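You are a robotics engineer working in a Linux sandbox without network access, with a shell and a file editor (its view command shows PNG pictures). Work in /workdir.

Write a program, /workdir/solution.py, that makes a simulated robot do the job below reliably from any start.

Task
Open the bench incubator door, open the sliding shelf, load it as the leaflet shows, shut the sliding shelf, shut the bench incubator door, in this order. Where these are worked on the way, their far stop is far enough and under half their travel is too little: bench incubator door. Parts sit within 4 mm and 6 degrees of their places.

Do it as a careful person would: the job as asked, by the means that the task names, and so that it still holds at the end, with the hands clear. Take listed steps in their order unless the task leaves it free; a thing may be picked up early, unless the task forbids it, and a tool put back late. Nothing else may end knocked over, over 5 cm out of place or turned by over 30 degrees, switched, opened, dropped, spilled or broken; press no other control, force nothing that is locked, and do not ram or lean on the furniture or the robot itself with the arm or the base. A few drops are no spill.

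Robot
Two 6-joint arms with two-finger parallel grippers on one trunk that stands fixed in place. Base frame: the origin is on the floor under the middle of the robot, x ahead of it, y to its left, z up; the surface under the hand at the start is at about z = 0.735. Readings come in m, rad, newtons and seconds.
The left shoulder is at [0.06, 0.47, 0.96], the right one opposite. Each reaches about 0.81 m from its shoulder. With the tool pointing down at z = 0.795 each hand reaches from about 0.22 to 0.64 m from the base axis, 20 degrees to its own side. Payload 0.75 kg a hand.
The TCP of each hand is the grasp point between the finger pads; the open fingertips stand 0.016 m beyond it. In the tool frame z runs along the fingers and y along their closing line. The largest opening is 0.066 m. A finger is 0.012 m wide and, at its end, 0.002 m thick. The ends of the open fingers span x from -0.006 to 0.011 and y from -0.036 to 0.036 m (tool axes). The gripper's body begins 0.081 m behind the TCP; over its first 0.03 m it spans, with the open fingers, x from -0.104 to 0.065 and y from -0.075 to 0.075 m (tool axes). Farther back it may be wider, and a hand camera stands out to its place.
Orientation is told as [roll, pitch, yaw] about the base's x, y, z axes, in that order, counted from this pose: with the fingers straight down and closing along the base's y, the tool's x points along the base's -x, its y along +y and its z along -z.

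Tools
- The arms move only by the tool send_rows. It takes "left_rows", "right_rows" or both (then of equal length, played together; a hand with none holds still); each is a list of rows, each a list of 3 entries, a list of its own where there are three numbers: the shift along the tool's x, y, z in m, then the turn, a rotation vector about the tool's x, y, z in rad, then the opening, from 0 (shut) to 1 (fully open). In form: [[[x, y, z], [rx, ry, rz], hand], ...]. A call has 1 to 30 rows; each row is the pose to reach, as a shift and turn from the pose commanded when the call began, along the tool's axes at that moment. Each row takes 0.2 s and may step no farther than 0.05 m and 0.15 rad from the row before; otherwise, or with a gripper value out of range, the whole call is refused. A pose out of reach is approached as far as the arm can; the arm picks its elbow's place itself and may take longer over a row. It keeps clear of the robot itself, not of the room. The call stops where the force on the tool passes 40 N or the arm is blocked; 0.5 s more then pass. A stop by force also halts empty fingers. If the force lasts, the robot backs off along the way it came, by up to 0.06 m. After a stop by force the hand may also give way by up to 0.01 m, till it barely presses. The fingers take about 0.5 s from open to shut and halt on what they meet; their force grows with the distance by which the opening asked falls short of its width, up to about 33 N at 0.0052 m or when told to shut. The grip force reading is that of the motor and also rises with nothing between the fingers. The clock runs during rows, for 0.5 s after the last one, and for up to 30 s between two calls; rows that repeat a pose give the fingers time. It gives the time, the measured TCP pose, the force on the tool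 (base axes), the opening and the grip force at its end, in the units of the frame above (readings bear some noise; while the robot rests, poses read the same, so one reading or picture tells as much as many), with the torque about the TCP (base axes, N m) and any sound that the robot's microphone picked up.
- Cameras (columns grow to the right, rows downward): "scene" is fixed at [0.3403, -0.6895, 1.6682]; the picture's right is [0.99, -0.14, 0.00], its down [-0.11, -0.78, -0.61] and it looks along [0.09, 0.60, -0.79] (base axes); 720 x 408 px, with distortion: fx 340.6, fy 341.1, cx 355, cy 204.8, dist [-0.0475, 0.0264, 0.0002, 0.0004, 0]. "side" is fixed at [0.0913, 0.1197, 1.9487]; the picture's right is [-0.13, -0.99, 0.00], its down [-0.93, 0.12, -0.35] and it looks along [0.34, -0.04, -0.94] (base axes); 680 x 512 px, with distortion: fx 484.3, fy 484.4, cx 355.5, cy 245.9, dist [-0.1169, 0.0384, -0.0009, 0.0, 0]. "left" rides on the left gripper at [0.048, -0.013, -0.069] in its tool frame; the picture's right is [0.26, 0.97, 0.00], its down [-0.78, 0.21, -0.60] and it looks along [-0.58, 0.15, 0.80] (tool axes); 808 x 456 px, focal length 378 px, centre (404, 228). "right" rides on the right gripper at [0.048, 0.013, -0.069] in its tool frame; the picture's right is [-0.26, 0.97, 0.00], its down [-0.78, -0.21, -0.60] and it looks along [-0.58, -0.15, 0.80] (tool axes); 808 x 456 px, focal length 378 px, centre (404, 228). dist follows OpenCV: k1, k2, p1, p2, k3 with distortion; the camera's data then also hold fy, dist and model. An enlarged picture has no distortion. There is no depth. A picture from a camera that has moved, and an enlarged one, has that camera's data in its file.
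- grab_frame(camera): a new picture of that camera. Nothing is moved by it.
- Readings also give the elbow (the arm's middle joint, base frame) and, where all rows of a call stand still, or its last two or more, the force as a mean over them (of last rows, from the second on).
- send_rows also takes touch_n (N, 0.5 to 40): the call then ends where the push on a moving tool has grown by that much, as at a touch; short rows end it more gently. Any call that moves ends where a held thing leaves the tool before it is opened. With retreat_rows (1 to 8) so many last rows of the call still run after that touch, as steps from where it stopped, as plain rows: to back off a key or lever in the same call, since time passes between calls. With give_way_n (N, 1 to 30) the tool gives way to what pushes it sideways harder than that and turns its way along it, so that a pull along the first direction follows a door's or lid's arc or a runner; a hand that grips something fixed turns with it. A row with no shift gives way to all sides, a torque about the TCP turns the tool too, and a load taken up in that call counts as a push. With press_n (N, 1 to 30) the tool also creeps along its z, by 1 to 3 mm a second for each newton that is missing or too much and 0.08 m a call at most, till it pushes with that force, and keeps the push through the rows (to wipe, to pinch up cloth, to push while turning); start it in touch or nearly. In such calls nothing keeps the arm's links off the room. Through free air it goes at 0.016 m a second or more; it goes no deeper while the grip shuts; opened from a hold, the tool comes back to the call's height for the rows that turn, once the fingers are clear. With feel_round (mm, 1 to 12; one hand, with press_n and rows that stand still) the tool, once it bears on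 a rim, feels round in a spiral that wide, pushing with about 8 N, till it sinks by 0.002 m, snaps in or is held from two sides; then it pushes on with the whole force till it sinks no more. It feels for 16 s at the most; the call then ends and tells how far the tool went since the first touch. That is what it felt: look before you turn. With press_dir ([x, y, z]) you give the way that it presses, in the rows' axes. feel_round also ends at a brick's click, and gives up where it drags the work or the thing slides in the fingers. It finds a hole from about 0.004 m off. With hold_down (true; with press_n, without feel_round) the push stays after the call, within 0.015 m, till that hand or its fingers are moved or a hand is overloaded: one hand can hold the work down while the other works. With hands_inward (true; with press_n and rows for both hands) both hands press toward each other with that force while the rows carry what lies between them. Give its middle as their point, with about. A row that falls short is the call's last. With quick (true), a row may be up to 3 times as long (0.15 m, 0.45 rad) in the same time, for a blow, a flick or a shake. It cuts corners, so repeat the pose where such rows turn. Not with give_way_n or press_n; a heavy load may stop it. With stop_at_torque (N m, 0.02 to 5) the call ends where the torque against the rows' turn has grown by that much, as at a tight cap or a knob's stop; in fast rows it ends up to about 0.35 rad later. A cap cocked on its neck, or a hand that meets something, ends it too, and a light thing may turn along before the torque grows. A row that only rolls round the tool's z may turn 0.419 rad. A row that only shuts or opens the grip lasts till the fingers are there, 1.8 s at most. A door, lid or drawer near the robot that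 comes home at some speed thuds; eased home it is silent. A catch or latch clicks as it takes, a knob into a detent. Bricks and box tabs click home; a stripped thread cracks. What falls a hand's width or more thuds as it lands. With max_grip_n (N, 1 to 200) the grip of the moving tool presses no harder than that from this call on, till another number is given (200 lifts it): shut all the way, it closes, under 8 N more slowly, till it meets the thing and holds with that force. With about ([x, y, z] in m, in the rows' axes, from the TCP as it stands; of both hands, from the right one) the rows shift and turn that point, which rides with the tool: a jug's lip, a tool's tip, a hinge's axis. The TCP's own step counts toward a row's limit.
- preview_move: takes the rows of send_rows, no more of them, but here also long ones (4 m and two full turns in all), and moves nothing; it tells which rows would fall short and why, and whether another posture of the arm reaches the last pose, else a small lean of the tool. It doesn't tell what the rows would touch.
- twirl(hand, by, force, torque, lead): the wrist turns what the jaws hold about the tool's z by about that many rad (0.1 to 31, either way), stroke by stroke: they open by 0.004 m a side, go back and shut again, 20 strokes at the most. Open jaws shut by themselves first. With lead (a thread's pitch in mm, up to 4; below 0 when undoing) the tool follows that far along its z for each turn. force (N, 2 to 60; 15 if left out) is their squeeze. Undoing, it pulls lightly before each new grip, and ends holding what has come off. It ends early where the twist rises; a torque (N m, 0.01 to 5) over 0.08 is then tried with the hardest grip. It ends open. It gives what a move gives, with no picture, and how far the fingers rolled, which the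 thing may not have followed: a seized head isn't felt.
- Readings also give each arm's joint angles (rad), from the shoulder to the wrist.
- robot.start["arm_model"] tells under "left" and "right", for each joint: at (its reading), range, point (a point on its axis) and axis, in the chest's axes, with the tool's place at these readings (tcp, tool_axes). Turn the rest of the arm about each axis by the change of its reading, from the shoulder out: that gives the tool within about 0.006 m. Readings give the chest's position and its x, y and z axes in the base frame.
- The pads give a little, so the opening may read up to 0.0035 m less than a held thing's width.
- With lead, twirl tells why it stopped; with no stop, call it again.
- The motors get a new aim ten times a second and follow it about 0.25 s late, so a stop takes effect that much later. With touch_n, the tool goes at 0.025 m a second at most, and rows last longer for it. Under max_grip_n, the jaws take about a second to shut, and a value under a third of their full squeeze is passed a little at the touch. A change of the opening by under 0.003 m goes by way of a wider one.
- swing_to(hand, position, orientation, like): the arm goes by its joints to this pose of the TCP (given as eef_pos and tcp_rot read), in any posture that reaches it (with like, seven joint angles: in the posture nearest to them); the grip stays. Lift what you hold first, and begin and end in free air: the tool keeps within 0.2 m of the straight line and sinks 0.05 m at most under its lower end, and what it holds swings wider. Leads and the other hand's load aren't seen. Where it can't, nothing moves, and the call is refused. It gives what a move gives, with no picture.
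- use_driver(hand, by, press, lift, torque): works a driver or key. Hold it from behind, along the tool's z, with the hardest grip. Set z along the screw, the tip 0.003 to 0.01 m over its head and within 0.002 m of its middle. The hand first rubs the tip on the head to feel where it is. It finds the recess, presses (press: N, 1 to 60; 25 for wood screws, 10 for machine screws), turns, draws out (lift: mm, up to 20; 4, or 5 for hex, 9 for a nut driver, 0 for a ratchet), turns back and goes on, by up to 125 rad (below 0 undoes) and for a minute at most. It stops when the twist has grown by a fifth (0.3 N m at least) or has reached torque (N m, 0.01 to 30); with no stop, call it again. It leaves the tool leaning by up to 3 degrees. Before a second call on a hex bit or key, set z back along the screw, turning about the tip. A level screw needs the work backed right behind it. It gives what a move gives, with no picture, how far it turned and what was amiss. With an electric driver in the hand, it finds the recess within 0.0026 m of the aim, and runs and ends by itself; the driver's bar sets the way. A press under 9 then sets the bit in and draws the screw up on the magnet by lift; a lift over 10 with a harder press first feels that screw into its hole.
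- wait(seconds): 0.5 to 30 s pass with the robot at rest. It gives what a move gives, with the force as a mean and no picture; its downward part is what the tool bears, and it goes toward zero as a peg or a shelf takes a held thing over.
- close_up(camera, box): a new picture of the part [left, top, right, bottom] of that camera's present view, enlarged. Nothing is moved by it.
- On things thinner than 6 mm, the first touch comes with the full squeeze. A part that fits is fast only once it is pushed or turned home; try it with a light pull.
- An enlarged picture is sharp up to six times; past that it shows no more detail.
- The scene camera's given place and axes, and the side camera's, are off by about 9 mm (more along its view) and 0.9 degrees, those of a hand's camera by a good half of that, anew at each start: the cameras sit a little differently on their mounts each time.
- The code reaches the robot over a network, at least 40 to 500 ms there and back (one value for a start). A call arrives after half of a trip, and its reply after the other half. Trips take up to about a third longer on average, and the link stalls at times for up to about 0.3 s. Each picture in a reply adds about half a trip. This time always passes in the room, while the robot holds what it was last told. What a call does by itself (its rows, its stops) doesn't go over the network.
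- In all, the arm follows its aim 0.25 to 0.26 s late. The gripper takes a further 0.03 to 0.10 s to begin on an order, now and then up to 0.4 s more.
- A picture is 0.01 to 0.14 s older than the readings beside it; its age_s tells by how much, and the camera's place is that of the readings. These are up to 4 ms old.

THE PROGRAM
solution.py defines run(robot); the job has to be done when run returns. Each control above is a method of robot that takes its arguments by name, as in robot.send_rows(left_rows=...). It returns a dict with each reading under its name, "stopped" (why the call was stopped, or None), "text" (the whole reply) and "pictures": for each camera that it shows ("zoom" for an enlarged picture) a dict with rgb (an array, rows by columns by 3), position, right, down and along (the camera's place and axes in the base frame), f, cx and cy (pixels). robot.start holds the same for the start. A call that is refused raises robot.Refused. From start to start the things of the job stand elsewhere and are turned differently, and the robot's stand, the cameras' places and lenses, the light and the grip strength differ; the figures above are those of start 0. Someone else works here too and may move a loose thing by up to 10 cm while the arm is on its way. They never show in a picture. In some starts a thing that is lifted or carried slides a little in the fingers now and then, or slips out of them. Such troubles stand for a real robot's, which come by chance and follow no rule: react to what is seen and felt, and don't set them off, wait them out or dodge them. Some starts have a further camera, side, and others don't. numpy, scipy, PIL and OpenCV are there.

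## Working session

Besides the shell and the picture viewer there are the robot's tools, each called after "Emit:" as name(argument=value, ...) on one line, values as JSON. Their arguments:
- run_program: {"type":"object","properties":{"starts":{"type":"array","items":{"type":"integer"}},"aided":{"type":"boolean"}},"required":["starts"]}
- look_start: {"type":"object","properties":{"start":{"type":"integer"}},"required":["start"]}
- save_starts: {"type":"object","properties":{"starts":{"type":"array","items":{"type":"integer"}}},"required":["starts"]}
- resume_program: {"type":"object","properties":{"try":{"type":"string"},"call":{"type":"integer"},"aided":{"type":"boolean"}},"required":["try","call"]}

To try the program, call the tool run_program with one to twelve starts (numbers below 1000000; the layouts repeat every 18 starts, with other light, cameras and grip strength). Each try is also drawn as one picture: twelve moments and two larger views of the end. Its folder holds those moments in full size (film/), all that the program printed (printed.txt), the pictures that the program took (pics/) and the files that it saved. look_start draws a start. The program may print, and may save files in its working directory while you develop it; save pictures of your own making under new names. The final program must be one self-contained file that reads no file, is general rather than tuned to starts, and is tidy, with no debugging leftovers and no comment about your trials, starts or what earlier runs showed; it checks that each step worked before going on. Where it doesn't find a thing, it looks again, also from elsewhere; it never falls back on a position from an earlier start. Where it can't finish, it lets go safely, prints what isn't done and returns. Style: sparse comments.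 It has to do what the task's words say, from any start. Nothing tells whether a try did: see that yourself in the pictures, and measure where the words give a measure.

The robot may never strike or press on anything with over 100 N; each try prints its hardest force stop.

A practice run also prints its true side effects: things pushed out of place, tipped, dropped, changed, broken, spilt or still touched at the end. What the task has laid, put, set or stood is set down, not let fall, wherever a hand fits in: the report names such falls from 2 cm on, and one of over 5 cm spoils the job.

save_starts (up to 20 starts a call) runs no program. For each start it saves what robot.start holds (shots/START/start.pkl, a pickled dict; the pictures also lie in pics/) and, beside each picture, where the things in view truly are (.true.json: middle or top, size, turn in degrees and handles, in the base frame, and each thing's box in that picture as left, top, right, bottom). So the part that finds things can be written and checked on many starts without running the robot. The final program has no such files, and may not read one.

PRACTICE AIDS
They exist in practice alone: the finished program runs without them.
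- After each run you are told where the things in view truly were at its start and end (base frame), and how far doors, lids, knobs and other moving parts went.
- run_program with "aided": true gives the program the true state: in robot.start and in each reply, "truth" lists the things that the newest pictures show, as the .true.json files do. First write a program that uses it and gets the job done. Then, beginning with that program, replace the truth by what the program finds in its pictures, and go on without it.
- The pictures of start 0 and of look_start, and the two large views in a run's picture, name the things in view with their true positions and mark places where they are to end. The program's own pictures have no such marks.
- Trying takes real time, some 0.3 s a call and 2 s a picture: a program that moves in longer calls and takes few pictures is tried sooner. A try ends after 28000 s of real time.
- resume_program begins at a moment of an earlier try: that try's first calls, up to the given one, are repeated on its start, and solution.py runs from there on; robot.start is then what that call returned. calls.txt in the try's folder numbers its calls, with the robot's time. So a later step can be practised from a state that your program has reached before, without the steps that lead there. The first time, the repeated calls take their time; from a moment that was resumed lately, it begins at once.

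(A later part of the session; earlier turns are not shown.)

Emit:
run_program(starts=[202,203,204,205,206,207,210,211,212,213,214,215], aided=true)

```text
start 202: the program ran to its end; ended at 1924 s after 925 calls; force stops 0; side effects: none; picture: runs/029_start202/film.png
truly, at the start (base frame, m): bench incubator door middle [0.498, 0.061, 0.871], turned to 0.0 degrees (shut 0.0, open 150.0); sliding shelf middle [0.628, 0.047, 0.824], slid to 0.0 (shut 0.0, open 0.235); orange-capped flask middle [0.328, 0.451, 0.772], turned -90.0 degrees; blue-capped flask middle [0.323, 0.371, 0.772], turned -94.0 degrees; orange-capped flask middle [0.323, 0.285, 0.772], turned -88.0 degrees; blue-capped flask middle [0.451, 0.456, 0.772], turned -92.0 degrees; blue-capped flask middle [0.45, 0.372, 0.772], turned 99.0 degrees; orange-capped flask middle [0.448, 0.295, 0.772], turned -93.0 degrees; dish carrier middle [0.505, -0.228, 0.752], turned 42.0 degrees; small culture dish middle [0.352, -0.025, 0.741], turned -68.0 degrees; small culture dish middle [0.411, -0.347, 0.741], turned -27.0 degrees; small culture dish middle [0.288, -0.281, 0.741], turned -40.0 degrees; small culture dish middle [0.486, -0.394, 0.741], turned 15.0 degrees; wick pan middle [0.383, 0.087, 0.747], turned -58.0 degrees; temperature logger middle [0.329, -0.396, 0.745], turned -68.0 degrees
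truly, at the end (base frame, m): bench incubator door middle [0.498, 0.061, 0.871], turned to 0.0 degrees (shut 0.0, open 150.0); sliding shelf middle [0.628, 0.047, 0.824], slid to -0.0 (shut 0.0, open 0.235); orange-capped flask middle [0.596, 0.039, 0.888], turned -90.0 degrees; blue-capped flask middle [0.597, -0.048, 0.862], turned -90.0 degrees; orange-capped flask middle [0.596, 0.039, 0.836], turned -90.0 degrees; blue-capped flask middle [0.597, -0.048, 0.836], turned -90.0 degrees; blue-capped flask middle [0.596, -0.048, 0.888], turned -90.0 degrees; orange-capped flask middle [0.596, 0.038, 0.862], turned -90.0 degrees; dish carrier middle [0.61, 0.14, 0.84], turned 90.0 degrees; small culture dish middle [0.651, 0.162, 0.835], turned -39.0 degrees; small culture dish middle [0.569, 0.118, 0.835], turned -42.0 degrees; small culture dish middle [0.651, 0.119, 0.835], turned 153.0 degrees; small culture dish middle [0.569, 0.163, 0.835], turned 75.0 degrees; wick pan middle [0.693, -0.001, 0.835], turned -90.0 degrees; temperature logger middle [0.701, 0.14, 0.833], turned 90.0 degrees; light switch rocker middle [0.45, 0.695, 1.193], turned to 7.0 degrees (shut -7.0, open 7.0)
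truly, parts that move: bench incubator door turns from 0 (shut) to 150 (open) degrees: 0 at the start, 0 to 79.6 on the way, 0 at the end; sliding shelf slides from 0 (shut) to 235 (open) mm: 0 at the start, 0 to 195.8 on the way, -0 at the end; light switch rocker turns from -7 (shut) to 7 (open) degrees: 7 at the start, 7 to 7 on the way, 7 at the end

start 203: the program ran to its end; ended at 2131 s after 873 calls; force stops 0; side effects: none; picture: runs/029_start203/film.png
truly, at the start (base frame, m): bench incubator door middle [0.498, 0.011, 0.871], turned to 0.0 degrees (shut 0.0, open 150.0); sliding shelf middle [0.628, -0.003, 0.824], slid to 0.0 (shut 0.0, open 0.235); orange-capped flask middle [0.337, 0.39, 0.772], turned -90.0 degrees; blue-capped flask middle [0.334, 0.309, 0.772], turned -94.0 degrees; orange-capped flask middle [0.324, 0.235, 0.772], turned -88.0 degrees; blue-capped flask middle [0.452, 0.405, 0.772], turned -92.0 degrees; blue-capped flask middle [0.448, 0.307, 0.772], turned -92.0 degrees; orange-capped flask middle [0.451, 0.235, 0.772], turned -90.0 degrees; dish carrier middle [0.437, -0.016, 0.752], turned 164.0 degrees; small culture dish middle [0.385, -0.309, 0.741], turned -38.0 degrees; small culture dish middle [0.467, -0.201, 0.741], turned -27.0 degrees; small culture dish middle [0.313, -0.168, 0.741], turned -2.0 degrees; small culture dish middle [0.548, -0.421, 0.741], turned 103.0 degrees; wick pan middle [0.366, -0.442, 0.747], turned 119.0 degrees; temperature logger middle [0.265, -0.552, 0.745], turned -120.0 degrees
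truly, at the end (base frame, m): bench incubator door middle [0.498, 0.011, 0.871], turned to -0.0 degrees (shut 0.0, open 150.0); sliding shelf middle [0.628, -0.003, 0.824], slid to -0.0 (shut 0.0, open 0.235); orange-capped flask middle [0.596, -0.012, 0.888], turned -90.0 degrees; blue-capped flask middle [0.597, -0.098, 0.862], turned -90.0 degrees; orange-capped flask middle [0.597, -0.013, 0.862], turned -90.0 degrees; blue-capped flask middle [0.596, -0.099, 0.836], turned -90.0 degrees; blue-capped flask middle [0.596, -0.097, 0.888], turned -90.0 degrees; orange-capped flask middle [0.596, -0.012, 0.836], turned -90.0 degrees; dish carrier middle [0.609, 0.09, 0.84], turned 90.0 degrees; small culture dish middle [0.649, 0.112, 0.835], turned -143.0 degrees; small culture dish middle [0.65, 0.069, 0.835], turned -101.0 degrees; small culture dish middle [0.567, 0.069, 0.835], turned -167.0 degrees; wick pan middle [0.691, -0.051, 0.835], turned -90.0 degrees; temperature logger middle [0.702, 0.09, 0.833], turned -90.0 degrees; light switch rocker middle [0.45, 0.645, 1.193], turned to 7.0 degrees (shut -7.0, open 7.0)
truly, parts that move: bench incubator door turns from 0 (shut) to 150 (open) degrees: 0 at the start, 0 to 79.8 on the way, -0 at the end; sliding shelf slides from 0 (shut) to 235 (open) mm: 0 at the start, 0 to 198 on the way, -0 at the end; light switch rocker turns from -7 (shut) to 7 (open) degrees: 7 at the start, 7 to 7 on the way, 7 at the end

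start 204: the program ran to its end; ended at 1942 s after 880 calls; force stops 0; side effects: none; picture: runs/029_start204/film.png
truly, at the start (base frame, m): bench incubator door middle [0.498, 0.061, 0.871], turned to 0.0 degrees (shut 0.0, open 150.0); sliding shelf middle [0.628, 0.047, 0.824], slid to 0.0 (shut 0.0, open 0.235); orange-capped flask middle [0.327, 0.449, 0.772], turned -93.0 degrees; blue-capped flask middle [0.324, 0.371, 0.772], turned -94.0 degrees; orange-capped flask middle [0.304, 0.294, 0.772], turned -102.0 degrees; blue-capped flask middle [0.446, 0.451, 0.772], turned -93.0 degrees; blue-capped flask middle [0.452, 0.369, 0.772], turned -86.0 degrees; orange-capped flask middle [0.48, 0.296, 0.772], turned -95.0 degrees; dish carrier middle [0.463, 0.064, 0.752], turned -71.0 degrees; small culture dish middle [0.368, -0.074, 0.741], turned -3.0 degrees; small culture dish middle [0.541, -0.282, 0.741], turned 65.0 degrees; small culture dish middle [0.593, -0.17, 0.741], turned -50.0 degrees; small culture dish middle [0.298, -0.4, 0.741], turned -136.0 degrees; wick pan middle [0.459, -0.166, 0.747], turned -171.0 degrees; temperature logger middle [0.363, -0.307, 0.745], turned -48.0 degrees
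truly, at the end (base frame, m): bench incubator door middle [0.498, 0.061, 0.871], turned to 0.0 degrees (shut 0.0, open 150.0); sliding shelf middle [0.628, 0.047, 0.824], slid to -0.0 (shut 0.0, open 0.235); orange-capped flask middle [0.596, 0.038, 0.888], turned -90.0 degrees; blue-capped flask middle [0.596, -0.049, 0.862], turned -90.0 degrees; orange-capped flask middle [0.596, 0.037, 0.836], turned -90.0 degrees; blue-capped flask middle [0.597, -0.049, 0.836], turned -90.0 degrees; blue-capped flask middle [0.596, -0.049, 0.888], turned -90.0 degrees; orange-capped flask middle [0.596, 0.037, 0.862], turned -90.0 degrees; dish carrier middle [0.609, 0.14, 0.84], turned -90.0 degrees; small culture dish middle [0.649, 0.162, 0.835], turned 103.0 degrees; small culture dish middle [0.568, 0.119, 0.835], turned -176.0 degrees; small culture dish middle [0.568, 0.161, 0.835], turned 144.0 degrees; small culture dish middle [0.651, 0.118, 0.835], turned -45.0 degrees; wick pan middle [0.692, -0.001, 0.835], turned -90.0 degrees; temperature logger middle [0.701, 0.14, 0.833], turned -90.0 degrees; light switch rocker middle [0.45, 0.695, 1.193], turned to 7.0 degrees (shut -7.0, open 7.0)
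truly, parts that move: bench incubator door turns from 0 (shut) to 150 (open) degrees: 0 at the start, 0 to 79.7 on the way, 0 at the end; sliding shelf slides from 0 (shut) to 235 (open) mm: 0 at the start, 0 to 196.6 on the way, -0 at the end; light switch rocker turns from -7 (shut) to 7 (open) degrees: 7 at the start, 7 to 7 on the way, 7 at the end

start 205: the program ran to its end; ended at 2114 s after 921 calls; force stops 0; side effects: none; picture: runs/029_start205/film.png
truly, at the start (base frame, m): bench incubator door middle [0.498, 0.061, 0.871], turned to 0.0 degrees (shut 0.0, open 150.0); sliding shelf middle [0.628, 0.047, 0.824], slid to 0.0 (shut 0.0, open 0.235); orange-capped flask middle [0.349, 0.449, 0.772], turned -90.0 degrees; blue-capped flask middle [0.324, 0.364, 0.772], turned -88.0 degrees; orange-capped flask middle [0.331, 0.29, 0.772], turned -86.0 degrees; blue-capped flask middle [0.461, 0.465, 0.772], turned 173.0 degrees; blue-capped flask middle [0.455, 0.355, 0.772], turned -89.0 degrees; orange-capped flask middle [0.451, 0.285, 0.772], turned -90.0 degrees; dish carrier middle [0.284, -0.169, 0.752], turned -160.0 degrees; small culture dish middle [0.433, -0.466, 0.741], turned 166.0 degrees; small culture dish middle [0.26, -0.382, 0.741], turned 90.0 degrees; small culture dish middle [0.368, -0.356, 0.741], turned -48.0 degrees; small culture dish middle [0.48, -0.142, 0.741], turned 168.0 degrees; wick pan middle [0.453, -0.247, 0.747], turned 170.0 degrees; temperature logger middle [0.41, -0.103, 0.745], turned 150.0 degrees
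truly, at the end (base frame, m): bench incubator door middle [0.498, 0.061, 0.871], turned to -0.0 degrees (shut 0.0, open 150.0); orange-capped flask middle [0.596, 0.039, 0.888], turned -90.0 degrees; blue-capped flask middle [0.596, -0.047, 0.862], turned -90.0 degrees; orange-capped flask middle [0.596, 0.038, 0.836], turned -90.0 degrees; blue-capped flask middle [0.596, -0.048, 0.888], turned -90.0 degrees; blue-capped flask middle [0.596, -0.049, 0.836], turned -90.0 degrees; orange-capped flask middle [0.597, 0.038, 0.862], turned -90.0 degrees; dish carrier middle [0.609, 0.14, 0.84], turned -90.0 degrees; small culture dish middle [0.65, 0.162, 0.835], turned -45.0 degrees; small culture dish middle [0.649, 0.118, 0.835], turned 146.0 degrees; small culture dish middle [0.567, 0.162, 0.835], turned -161.0 degrees; wick pan middle [0.691, -0.002, 0.835], turned -90.0 degrees; temperature logger middle [0.702, 0.139, 0.833], turned -90.0 degrees; light switch rocker middle [0.45, 0.695, 1.193], turned to 7.0 degrees (shut -7.0, open 7.0)
truly, parts that move: bench incubator door turns from 0 (shut) to 150 (open) degrees: 0 at the start, 0 to 79.8 on the way, -0 at the end; sliding shelf slides from 0 (shut) to 235 (open) mm: 0 at the start, 0 to 198.4 on the way, -0 at the end; light switch rocker turns from -7 (shut) to 7 (open) degrees: 7 at the start, 7 to 7 on the way, 7 at the end

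start 206: the program ran to its end; ended at 1169 s after 547 calls; force stops 0; side effects: bi door is still touched; picture: runs/029_start206/film.png
truly, at the start (base frame, m): bench incubator door middle [0.498, 0.011, 0.871], turned to 0.0 degrees (shut 0.0, open 150.0); sliding shelf middle [0.628, -0.003, 0.824], slid to 0.0 (shut 0.0, open 0.235); orange-capped flask middle [0.324, 0.404, 0.772], turned -87.0 degrees; blue-capped flask middle [0.325, 0.307, 0.772], turned -92.0 degrees; orange-capped flask middle [0.324, 0.235, 0.772], turned -88.0 degrees; blue-capped flask middle [0.438, 0.394, 0.772], turned -92.0 degrees; blue-capped flask middle [0.44, 0.314, 0.772], turned -79.0 degrees; orange-capped flask middle [0.446, 0.225, 0.772], turned -94.0 degrees; dish carrier middle [0.289, -0.263, 0.752], turned -77.0 degrees; small culture dish middle [0.384, 0.036, 0.741], turned -61.0 degrees; small culture dish middle [0.277, -0.493, 0.741], turned -117.0 degrees; small culture dish middle [0.315, -0.049, 0.741], turned 170.0 degrees; small culture dish middle [0.314, -0.125, 0.741], turned 1.0 degrees; wick pan middle [0.481, -0.319, 0.747], turned -162.0 degrees; temperature logger middle [0.47, -0.22, 0.745], turned 161.0 degrees
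truly, at the end (base frame, m): bench incubator door middle [0.326, -0.146, 0.871], turned to 79.9 degrees (shut 0.0, open 150.0); sliding shelf middle [0.428, -0.003, 0.824], slid to 0.2 (shut 0.0, open 0.235); deck of the sliding shelf top [0.432, 0.0, 0.823], turned -90.0 degrees; orange-capped flask middle [0.324, 0.404, 0.772], turned -87.0 degrees; blue-capped flask middle [0.325, 0.307, 0.772], turned -92.0 degrees; orange-capped flask middle [0.316, 0.564, 0.748], turned 0.0 degrees; blue-capped flask middle [0.438, 0.394, 0.772], turned -92.0 degrees; blue-capped flask middle [0.44, 0.314, 0.772], turned -79.0 degrees; orange-capped flask middle [0.447, 0.227, 0.772], turned -90.0 degrees; dish carrier middle [0.369, -0.381, 0.752], turned 158.0 degrees; small culture dish middle [0.417, 0.501, 0.741], turned 179.0 degrees; small culture dish middle [0.277, -0.493, 0.741], turned -117.0 degrees; small culture dish middle [0.437, 0.55, 0.741], turned -70.0 degrees; small culture dish middle [0.359, 0.504, 0.741], turned -14.0 degrees; wick pan middle [0.239, -0.034, 0.747], turned -98.0 degrees; temperature logger middle [0.47, -0.22, 0.745], turned 161.0 degrees
truly, parts that move: bench incubator door turns from 0 (shut) to 150 (open) degrees: 0 at the start, 0 to 80 on the way, 79.9 at the end; sliding shelf slides from 0 (shut) to 235 (open) mm: 0 at the start, 0 to 201.6 on the way, 200 at the end; light switch rocker turns from -7 (shut) to 7 (open) degrees: 7 at the start, 7 to 7 on the way, 7 at the end
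Stopped while loading part 1 (pan): the pan does not get into its place. Not done: loading part 1 (pan), loading part 2 (logger), loading part 3 (carrier), loading part 4 (dish), loading part 5 (dish), loading part 6 (dish), loading part 7 (dish), loading part 8 (orange flask), loading part 9 (orange flask), loading part 10 (orange flask), loading part 11 (blue flask), loading part 12 (blue flask), loading part 13 (blue flask), checking the dishes, shutting the shelf, shutting the door, clearing the hands

start 207: the program ran to its end; ended at 2301 s after 1011 calls; force stops 0; side effects: bi door is still touched; picture: runs/029_start207/film.png
truly, at the start (base frame, m): bench incubator door middle [0.498, 0.061, 0.871], turned to 0.0 degrees (shut 0.0, open 150.0); sliding shelf middle [0.628, 0.047, 0.824], slid to 0.0 (shut 0.0, open 0.235); orange-capped flask middle [0.324, 0.454, 0.772], turned -87.0 degrees; blue-capped flask middle [0.336, 0.383, 0.772], turned -95.0 degrees; orange-capped flask middle [0.337, 0.291, 0.772], turned -93.0 degrees; blue-capped flask middle [0.452, 0.455, 0.772], turned -92.0 degrees; blue-capped flask middle [0.455, 0.352, 0.772], turned -91.0 degrees; orange-capped flask middle [0.451, 0.285, 0.772], turned -90.0 degrees; dish carrier middle [0.387, 0.08, 0.752], turned -91.0 degrees; small culture dish middle [0.242, -0.075, 0.741], turned -37.0 degrees; small culture dish middle [0.513, -0.341, 0.741], turned 112.0 degrees; small culture dish middle [0.384, -0.193, 0.741], turned -79.0 degrees; small culture dish middle [0.287, -0.238, 0.741], turned 175.0 degrees; wick pan middle [0.527, -0.193, 0.747], turned 28.0 degrees; temperature logger middle [0.25, -0.373, 0.745], turned 97.0 degrees
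truly, at the end (base frame, m): bench incubator door middle [0.327, -0.094, 0.871], turned to 79.1 degrees (shut 0.0, open 150.0); sliding shelf middle [0.44, 0.047, 0.824], slid to 0.1881 (shut 0.0, open 0.235); deck of the sliding shelf top [0.444, 0.05, 0.823], turned -90.0 degrees; orange-capped flask middle [0.408, 0.037, 0.888], turned -90.0 degrees; blue-capped flask middle [0.409, -0.049, 0.862], turned -90.0 degrees; orange-capped flask middle [0.408, 0.038, 0.836], turned -90.0 degrees; blue-capped flask middle [0.409, -0.048, 0.836], turned -89.0 degrees; blue-capped flask middle [0.408, -0.049, 0.888], turned -90.0 degrees; orange-capped flask middle [0.409, 0.038, 0.862], turned -90.0 degrees; dish carrier middle [0.421, 0.138, 0.84], turned -90.0 degrees; small culture dish middle [0.461, 0.159, 0.835], turned 129.0 degrees; small culture dish middle [0.379, 0.116, 0.835], turned -128.0 degrees; small culture dish middle [0.461, 0.116, 0.835], turned -49.0 degrees; small culture dish middle [0.379, 0.16, 0.835], turned 69.0 degrees; wick pan middle [0.504, -0.001, 0.835], turned -90.0 degrees; temperature logger middle [0.515, 0.138, 0.833], turned -90.0 degrees
truly, parts that move: bench incubator door turns from 0 (shut) to 150 (open) degrees: 0 at the start, 0 to 79.6 on the way, 79.1 at the end; sliding shelf slides from 0 (shut) to 235 (open) mm: 0 at the start, 0 to 194.9 on the way, 188.1 at the end; light switch rocker turns from -7 (shut) to 7 (open) degrees: 7 at the start, 7 to 7 on the way, 7 at the end
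Stopped while checking the dishes: there is no way to move the dish. Not done: checking the dishes, shutting the shelf, shutting the door, clearing the hands

start 210: the program ran to its end; ended at 1818 s after 863 calls; force stops 0; side effects: none; picture: runs/029_start210/film.png
truly, at the start (base frame, m): bench incubator door middle [0.498, 0.011, 0.871], turned to 0.0 degrees (shut 0.0, open 150.0); sliding shelf middle [0.628, -0.003, 0.824], slid to 0.0 (shut 0.0, open 0.235); orange-capped flask middle [0.323, 0.405, 0.772], turned -87.0 degrees; blue-capped flask middle [0.332, 0.31, 0.772], turned -84.0 degrees; orange-capped flask middle [0.323, 0.235, 0.772], turned -88.0 degrees; blue-capped flask middle [0.46, 0.401, 0.772], turned -94.0 degrees; blue-capped flask middle [0.449, 0.321, 0.772], turned -89.0 degrees; orange-capped flask middle [0.451, 0.235, 0.772], turned -90.0 degrees; dish carrier middle [0.405, -0.1, 0.752], turned 96.0 degrees; small culture dish middle [0.313, -0.29, 0.741], turned -148.0 degrees; small culture dish middle [0.263, -0.178, 0.741], turned -15.0 degrees; small culture dish middle [0.546, -0.296, 0.741], turned 9.0 degrees; small culture dish middle [0.524, -0.496, 0.741], turned 55.0 degrees; wick pan middle [0.443, -0.304, 0.747], turned 89.0 degrees; temperature logger middle [0.344, -0.465, 0.745], turned 2.0 degrees
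truly, at the end (base frame, m): bench incubator door middle [0.498, 0.011, 0.871], turned to -0.0 degrees (shut 0.0, open 150.0); sliding shelf middle [0.628, -0.003, 0.824], slid to 0.0 (shut 0.0, open 0.235); orange-capped flask middle [0.598, -0.011, 0.888], turned -90.0 degrees; blue-capped flask middle [0.596, -0.099, 0.888], turned -90.0 degrees; orange-capped flask middle [0.596, -0.013, 0.862], turned -90.0 degrees; blue-capped flask middle [0.596, -0.097, 0.836], turned -90.0 degrees; blue-capped flask middle [0.597, -0.099, 0.862], turned -90.0 degrees; orange-capped flask middle [0.596, -0.012, 0.836], turned -90.0 degrees; dish carrier middle [0.609, 0.09, 0.84], turned 90.0 degrees; small culture dish middle [0.65, 0.068, 0.835], turned -163.0 degrees; small culture dish middle [0.65, 0.112, 0.835], turned 41.0 degrees; small culture dish middle [0.567, 0.068, 0.835], turned 52.0 degrees; small culture dish middle [0.568, 0.111, 0.835], turned -4.0 degrees; wick pan middle [0.691, -0.051, 0.835], turned 90.0 degrees; temperature logger middle [0.703, 0.09, 0.833], turned 90.0 degrees; light switch rocker middle [0.45, 0.645, 1.193], turned to 7.0 degrees (shut -7.0, open 7.0)
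truly, parts that move: bench incubator door turns from 0 (shut) to 150 (open) degrees: 0 at the start, 0 to 80.1 on the way, -0 at the end; sliding shelf slides from 0 (shut) to 235 (open) mm: 0 at the start, 0 to 202.5 on the way, 0 at the end; light switch rocker turns from -7 (shut) to 7 (open) degrees: 7 at the start, 7 to 7 on the way, 7 at the end

start 211: the program ran to its end; ended at 1971 s after 939 calls; force stops 0; side effects: none; picture: runs/029_start211/film.png
truly, at the start (base frame, m): bench incubator door middle [0.498, 0.061, 0.871], turned to 0.0 degrees (shut 0.0, open 150.0); sliding shelf middle [0.628, 0.047, 0.824], slid to 0.0 (shut 0.0, open 0.235); orange-capped flask middle [0.32, 0.452, 0.772], turned -86.0 degrees; blue-capped flask middle [0.322, 0.369, 0.772], turned -95.0 degrees; orange-capped flask middle [0.32, 0.279, 0.772], turned 116.0 degrees; blue-capped flask middle [0.441, 0.446, 0.772], turned -94.0 degrees; blue-capped flask middle [0.443, 0.371, 0.772], turned -84.0 degrees; orange-capped flask middle [0.451, 0.285, 0.772], turned -90.0 degrees; dish carrier middle [0.349, 0.145, 0.752], turned -174.0 degrees; small culture dish middle [0.433, -0.028, 0.741], turned 11.0 degrees; small culture dish middle [0.29, -0.37, 0.741], turned -44.0 degrees; small culture dish middle [0.434, -0.229, 0.741], turned 31.0 degrees; small culture dish middle [0.466, 0.044, 0.741], turned 8.0 degrees; wick pan middle [0.595, -0.354, 0.747], turned -71.0 degrees; temperature logger middle [0.511, -0.157, 0.745], turned -151.0 degrees
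truly, at the end (base frame, m): bench incubator door middle [0.498, 0.061, 0.871], turned to -0.0 degrees (shut 0.0, open 150.0); orange-capped flask middle [0.597, 0.038, 0.888], turned -90.0 degrees; blue-capped flask middle [0.597, -0.048, 0.862], turned -90.0 degrees; orange-capped flask middle [0.596, 0.037, 0.862], turned -90.0 degrees; blue-capped flask middle [0.597, -0.049, 0.836], turned -90.0 degrees; blue-capped flask middle [0.596, -0.049, 0.888], turned -90.0 degrees; orange-capped flask middle [0.597, 0.037, 0.836], turned -90.0 degrees; dish carrier middle [0.609, 0.138, 0.84], turned 90.0 degrees; small culture dish middle [0.65, 0.116, 0.835], turned 38.0 degrees; small culture dish middle [0.567, 0.16, 0.835], turned -90.0 degrees; small culture dish middle [0.65, 0.159, 0.835], turned 10.0 degrees; wick pan middle [0.692, -0.002, 0.835], turned -90.0 degrees; temperature logger middle [0.703, 0.14, 0.833], turned -90.0 degrees; light switch rocker middle [0.45, 0.695, 1.193], turned to 7.0 degrees (shut -7.0, open 7.0)
truly, parts that move: bench incubator door turns from 0 (shut) to 150 (open) degrees: 0 at the start, 0 to 79.6 on the way, -0 at the end; sliding shelf slides from 0 (shut) to 235 (open) mm: 0 at the start, 0 to 195.9 on the way, -0 at the end; light switch rocker turns from -7 (shut) to 7 (open) degrees: 7 at the start, 7 to 7 on the way, 7 at the end

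start 212: the program ran to its end; ended at 1896 s after 897 calls; force stops 0; side effects: none; picture: runs/029_start212/film.png
truly, at the start (base frame, m): bench incubator door middle [0.498, 0.011, 0.871], turned to 0.0 degrees (shut 0.0, open 150.0); sliding shelf middle [0.628, -0.003, 0.824], slid to 0.0 (shut 0.0, open 0.235); orange-capped flask middle [0.337, 0.395, 0.772], turned -89.0 degrees; blue-capped flask middle [0.342, 0.319, 0.772], turned -97.0 degrees; orange-capped flask middle [0.34, 0.243, 0.772], turned -93.0 degrees; blue-capped flask middle [0.452, 0.405, 0.772], turned -92.0 degrees; blue-capped flask middle [0.486, 0.317, 0.772], turned 99.0 degrees; orange-capped flask middle [0.451, 0.235, 0.772], turned -90.0 degrees; dish carrier middle [0.324, -0.188, 0.752], turned -137.0 degrees; small culture dish middle [0.623, -0.252, 0.741], turned 62.0 degrees; small culture dish middle [0.34, -0.339, 0.741], turned -34.0 degrees; small culture dish middle [0.271, -0.481, 0.741], turned -34.0 degrees; small culture dish middle [0.478, -0.244, 0.741], turned -107.0 degrees; wick pan middle [0.323, 0.064, 0.747], turned 164.0 degrees; temperature logger middle [0.457, -0.166, 0.745], turned -82.0 degrees
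truly, at the end (base frame, m): bench incubator door middle [0.498, 0.011, 0.871], turned to -0.0 degrees (shut 0.0, open 150.0); sliding shelf middle [0.628, -0.003, 0.824], slid to -0.0 (shut 0.0, open 0.235); orange-capped flask middle [0.597, -0.013, 0.888], turned -90.0 degrees; blue-capped flask middle [0.597, -0.099, 0.862], turned -90.0 degrees; orange-capped flask middle [0.597, -0.013, 0.836], turned -90.0 degrees; blue-capped flask middle [0.596, -0.098, 0.836], turned -90.0 degrees; blue-capped flask middle [0.597, -0.099, 0.888], turned -90.0 degrees; orange-capped flask middle [0.596, -0.012, 0.862], turned -90.0 degrees; dish carrier middle [0.609, 0.09, 0.84], turned -90.0 degrees; small culture dish middle [0.568, 0.069, 0.835], turned 92.0 degrees; small culture dish middle [0.65, 0.068, 0.835], turned -169.0 degrees; small culture dish middle [0.568, 0.112, 0.835], turned 115.0 degrees; small culture dish middle [0.65, 0.112, 0.835], turned 147.0 degrees; wick pan middle [0.691, -0.051, 0.835], turned -90.0 degrees; temperature logger middle [0.702, 0.089, 0.833], turned -90.0 degrees; light switch rocker middle [0.45, 0.645, 1.193], turned to 7.0 degrees (shut -7.0, open 7.0)
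truly, parts that move: bench incubator door turns from 0 (shut) to 150 (open) degrees: 0 at the start, 0 to 79.6 on the way, -0 at the end; sliding shelf slides from 0 (shut) to 235 (open) mm: 0 at the start, 0 to 195.9 on the way, -0 at the end; light switch rocker turns from -7 (shut) to 7 (open) degrees: 7 at the start, 7 to 7 on the way, 7 at the end

start 213: the program ran to its end; ended at 2282 s after 903 calls; force stops 0; side effects: none; picture: runs/029_start213/film.png
truly, at the start (base frame, m): bench incubator door middle [0.498, 0.011, 0.871], turned to 0.0 degrees (shut 0.0, open 150.0); sliding shelf middle [0.628, -0.003, 0.824], slid to 0.0 (shut 0.0, open 0.235); orange-capped flask middle [0.331, 0.411, 0.772], turned 106.0 degrees; blue-capped flask middle [0.324, 0.321, 0.772], turned -94.0 degrees; orange-capped flask middle [0.324, 0.235, 0.772], turned -88.0 degrees; blue-capped flask middle [0.448, 0.399, 0.772], turned -93.0 degrees; blue-capped flask middle [0.445, 0.316, 0.772], turned -78.0 degrees; orange-capped flask middle [0.459, 0.238, 0.772], turned -88.0 degrees; dish carrier middle [0.325, -0.242, 0.752], turned -79.0 degrees; small culture dish middle [0.49, -0.418, 0.741], turned -63.0 degrees; small culture dish middle [0.369, -0.371, 0.741], turned -126.0 degrees; small culture dish middle [0.42, -0.518, 0.741], turned 0.0 degrees; small culture dish middle [0.44, -0.142, 0.741], turned 171.0 degrees; wick pan middle [0.486, -0.274, 0.747], turned 75.0 degrees; temperature logger middle [0.321, -0.03, 0.745], turned -64.0 degrees
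truly, at the end (base frame, m): bench incubator door middle [0.498, 0.011, 0.871], turned to 0.0 degrees (shut 0.0, open 150.0); sliding shelf middle [0.628, -0.003, 0.824], slid to -0.0 (shut 0.0, open 0.235); orange-capped flask middle [0.597, -0.012, 0.862], turned -90.0 degrees; blue-capped flask middle [0.596, -0.098, 0.862], turned -90.0 degrees; orange-capped flask middle [0.596, -0.011, 0.888], turned -90.0 degrees; blue-capped flask middle [0.596, -0.098, 0.836], turned -91.0 degrees; blue-capped flask middle [0.596, -0.099, 0.888], turned -90.0 degrees; orange-capped flask middle [0.597, -0.013, 0.836], turned -90.0 degrees; dish carrier middle [0.609, 0.09, 0.84], turned 90.0 degrees; small culture dish middle [0.568, 0.111, 0.835], turned -108.0 degrees; small culture dish middle [0.65, 0.112, 0.835], turned 66.0 degrees; small culture dish middle [0.567, 0.069, 0.835], turned 90.0 degrees; small culture dish middle [0.65, 0.069, 0.835], turned -129.0 degrees; wick pan middle [0.691, -0.051, 0.835], turned -90.0 degrees; temperature logger middle [0.701, 0.09, 0.833], turned -90.0 degrees; light switch rocker middle [0.45, 0.645, 1.193], turned to 7.0 degrees (shut -7.0, open 7.0)
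truly, parts that move: bench incubator door turns from 0 (shut) to 150 (open) degrees: 0 at the start, 0 to 79.8 on the way, 0 at the end; sliding shelf slides from 0 (shut) to 235 (open) mm: 0 at the start, 0 to 199.1 on the way, -0 at the end; light switch rocker turns from -7 (shut) to 7 (open) degrees: 7 at the start, 7 to 7 on the way, 7 at the end

start 214: the program ran to its end; ended at 1823 s after 885 calls; force stops 1, the hardest at 40 N; side effects: none; picture: runs/029_start214/film.png
truly, at the start (base frame, m): bench incubator door middle [0.498, 0.011, 0.871], turned to 0.0 degrees (shut 0.0, open 150.0); sliding shelf middle [0.628, -0.003, 0.824], slid to 0.0 (shut 0.0, open 0.235); orange-capped flask middle [0.324, 0.404, 0.772], turned -87.0 degrees; blue-capped flask middle [0.332, 0.318, 0.772], turned -106.0 degrees; orange-capped flask middle [0.339, 0.233, 0.772], turned -96.0 degrees; blue-capped flask middle [0.442, 0.405, 0.772], turned -91.0 degrees; blue-capped flask middle [0.452, 0.325, 0.772], turned -84.0 degrees; orange-capped flask middle [0.453, 0.245, 0.772], turned -94.0 degrees; dish carrier middle [0.349, -0.07, 0.752], turned -177.0 degrees; small culture dish middle [0.575, -0.325, 0.741], turned -36.0 degrees; small culture dish middle [0.579, -0.227, 0.741], turned -50.0 degrees; small culture dish middle [0.455, -0.338, 0.741], turned 146.0 degrees; small culture dish middle [0.309, -0.5, 0.741], turned 104.0 degrees; wick pan middle [0.418, 0.095, 0.747], turned -160.0 degrees; temperature logger middle [0.485, -0.062, 0.745], turned -102.0 degrees
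truly, at the end (base frame, m): bench incubator door middle [0.498, 0.011, 0.871], turned to 0.0 degrees (shut 0.0, open 150.0); sliding shelf middle [0.628, -0.003, 0.824], slid to -0.0 (shut 0.0, open 0.235); orange-capped flask middle [0.596, -0.013, 0.888], turned -90.0 degrees; blue-capped flask middle [0.596, -0.099, 0.836], turned -90.0 degrees; orange-capped flask middle [0.597, -0.013, 0.836], turned -90.0 degrees; blue-capped flask middle [0.596, -0.098, 0.862], turned -91.0 degrees; blue-capped flask middle [0.597, -0.099, 0.888], turned -90.0 degrees; orange-capped flask middle [0.597, -0.013, 0.862], turned -90.0 degrees; dish carrier middle [0.609, 0.089, 0.84], turned 90.0 degrees; small culture dish middle [0.569, 0.112, 0.835], turned 23.0 degrees; small culture dish middle [0.65, 0.066, 0.835], turned -157.0 degrees; small culture dish middle [0.651, 0.11, 0.835], turned 41.0 degrees; small culture dish middle [0.568, 0.068, 0.835], turned 1.0 degrees; wick pan middle [0.692, -0.052, 0.835], turned 90.0 degrees; temperature logger middle [0.703, 0.088, 0.833], turned 90.0 degrees; light switch rocker middle [0.45, 0.645, 1.193], turned to 7.0 degrees (shut -7.0, open 7.0)
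truly, parts that move: bench incubator door turns from 0 (shut) to 150 (open) degrees: 0 at the start, 0 to 79.6 on the way, 0 at the end; sliding shelf slides from 0 (shut) to 235 (open) mm: 0 at the start, 0 to 195.4 on the way, -0 at the end; light switch rocker turns from -7 (shut) to 7 (open) degrees: 7 at the start, 7 to 7 on the way, 7 at the end

start 215: the program ran to its end; ended at 1907 s after 901 calls; force stops 2, the hardest at 40 N; side effects: none; picture: runs/029_start215/film.png
truly, at the start (base frame, m): bench incubator door middle [0.498, 0.061, 0.871], turned to 0.0 degrees (shut 0.0, open 150.0); sliding shelf middle [0.628, 0.047, 0.824], slid to 0.0 (shut 0.0, open 0.235); orange-capped flask middle [0.338, 0.448, 0.772], turned -90.0 degrees; blue-capped flask middle [0.31, 0.366, 0.772], turned 94.0 degrees; orange-capped flask middle [0.324, 0.285, 0.772], turned -88.0 degrees; blue-capped flask middle [0.452, 0.455, 0.772], turned -92.0 degrees; blue-capped flask middle [0.451, 0.375, 0.772], turned -93.0 degrees; orange-capped flask middle [0.442, 0.304, 0.772], turned -86.0 degrees; dish carrier middle [0.414, -0.124, 0.752], turned -111.0 degrees; small culture dish middle [0.36, 0.1, 0.741], turned 8.0 degrees; small culture dish middle [0.516, -0.258, 0.741], turned -76.0 degrees; small culture dish middle [0.441, -0.247, 0.741], turned -126.0 degrees; small culture dish middle [0.353, 0.014, 0.741], turned -44.0 degrees; wick pan middle [0.468, 0.029, 0.747], turned 124.0 degrees; temperature logger middle [0.394, -0.323, 0.745], turned 8.0 degrees
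truly, at the end (base frame, m): bench incubator door middle [0.498, 0.061, 0.871], turned to -0.0 degrees (shut 0.0, open 150.0); sliding shelf middle [0.628, 0.047, 0.824], slid to -0.0 (shut 0.0, open 0.235); orange-capped flask middle [0.596, 0.037, 0.888], turned -90.0 degrees; blue-capped flask middle [0.596, -0.049, 0.862], turned -90.0 degrees; orange-capped flask middle [0.597, 0.039, 0.836], turned -90.0 degrees; blue-capped flask middle [0.596, -0.047, 0.836], turned -90.0 degrees; blue-capped flask middle [0.596, -0.048, 0.888], turned -90.0 degrees; orange-capped flask middle [0.596, 0.037, 0.862], turned -90.0 degrees; dish carrier middle [0.609, 0.139, 0.84], turned 90.0 degrees; small culture dish middle [0.65, 0.161, 0.835], turned 50.0 degrees; small culture dish middle [0.567, 0.161, 0.835], turned 120.0 degrees; small culture dish middle [0.567, 0.118, 0.835], turned -83.0 degrees; small culture dish middle [0.649, 0.117, 0.835], turned 2.0 degrees; wick pan middle [0.692, -0.003, 0.835], turned -90.0 degrees; temperature logger middle [0.701, 0.14, 0.833], turned 91.0 degrees; light switch rocker middle [0.45, 0.695, 1.193], turned to 7.0 degrees (shut -7.0, open 7.0)
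truly, parts that move: bench incubator door turns from 0 (shut) to 150 (open) degrees: 0 at the start, 0 to 79.8 on the way, -0 at the end; sliding shelf slides from 0 (shut) to 235 (open) mm: 0 at the start, 0 to 199.5 on the way, -0 at the end; light switch rocker turns from -7 (shut) to 7 (open) degrees: 7 at the start, 7 to 7 on the way, 7 at the end
```

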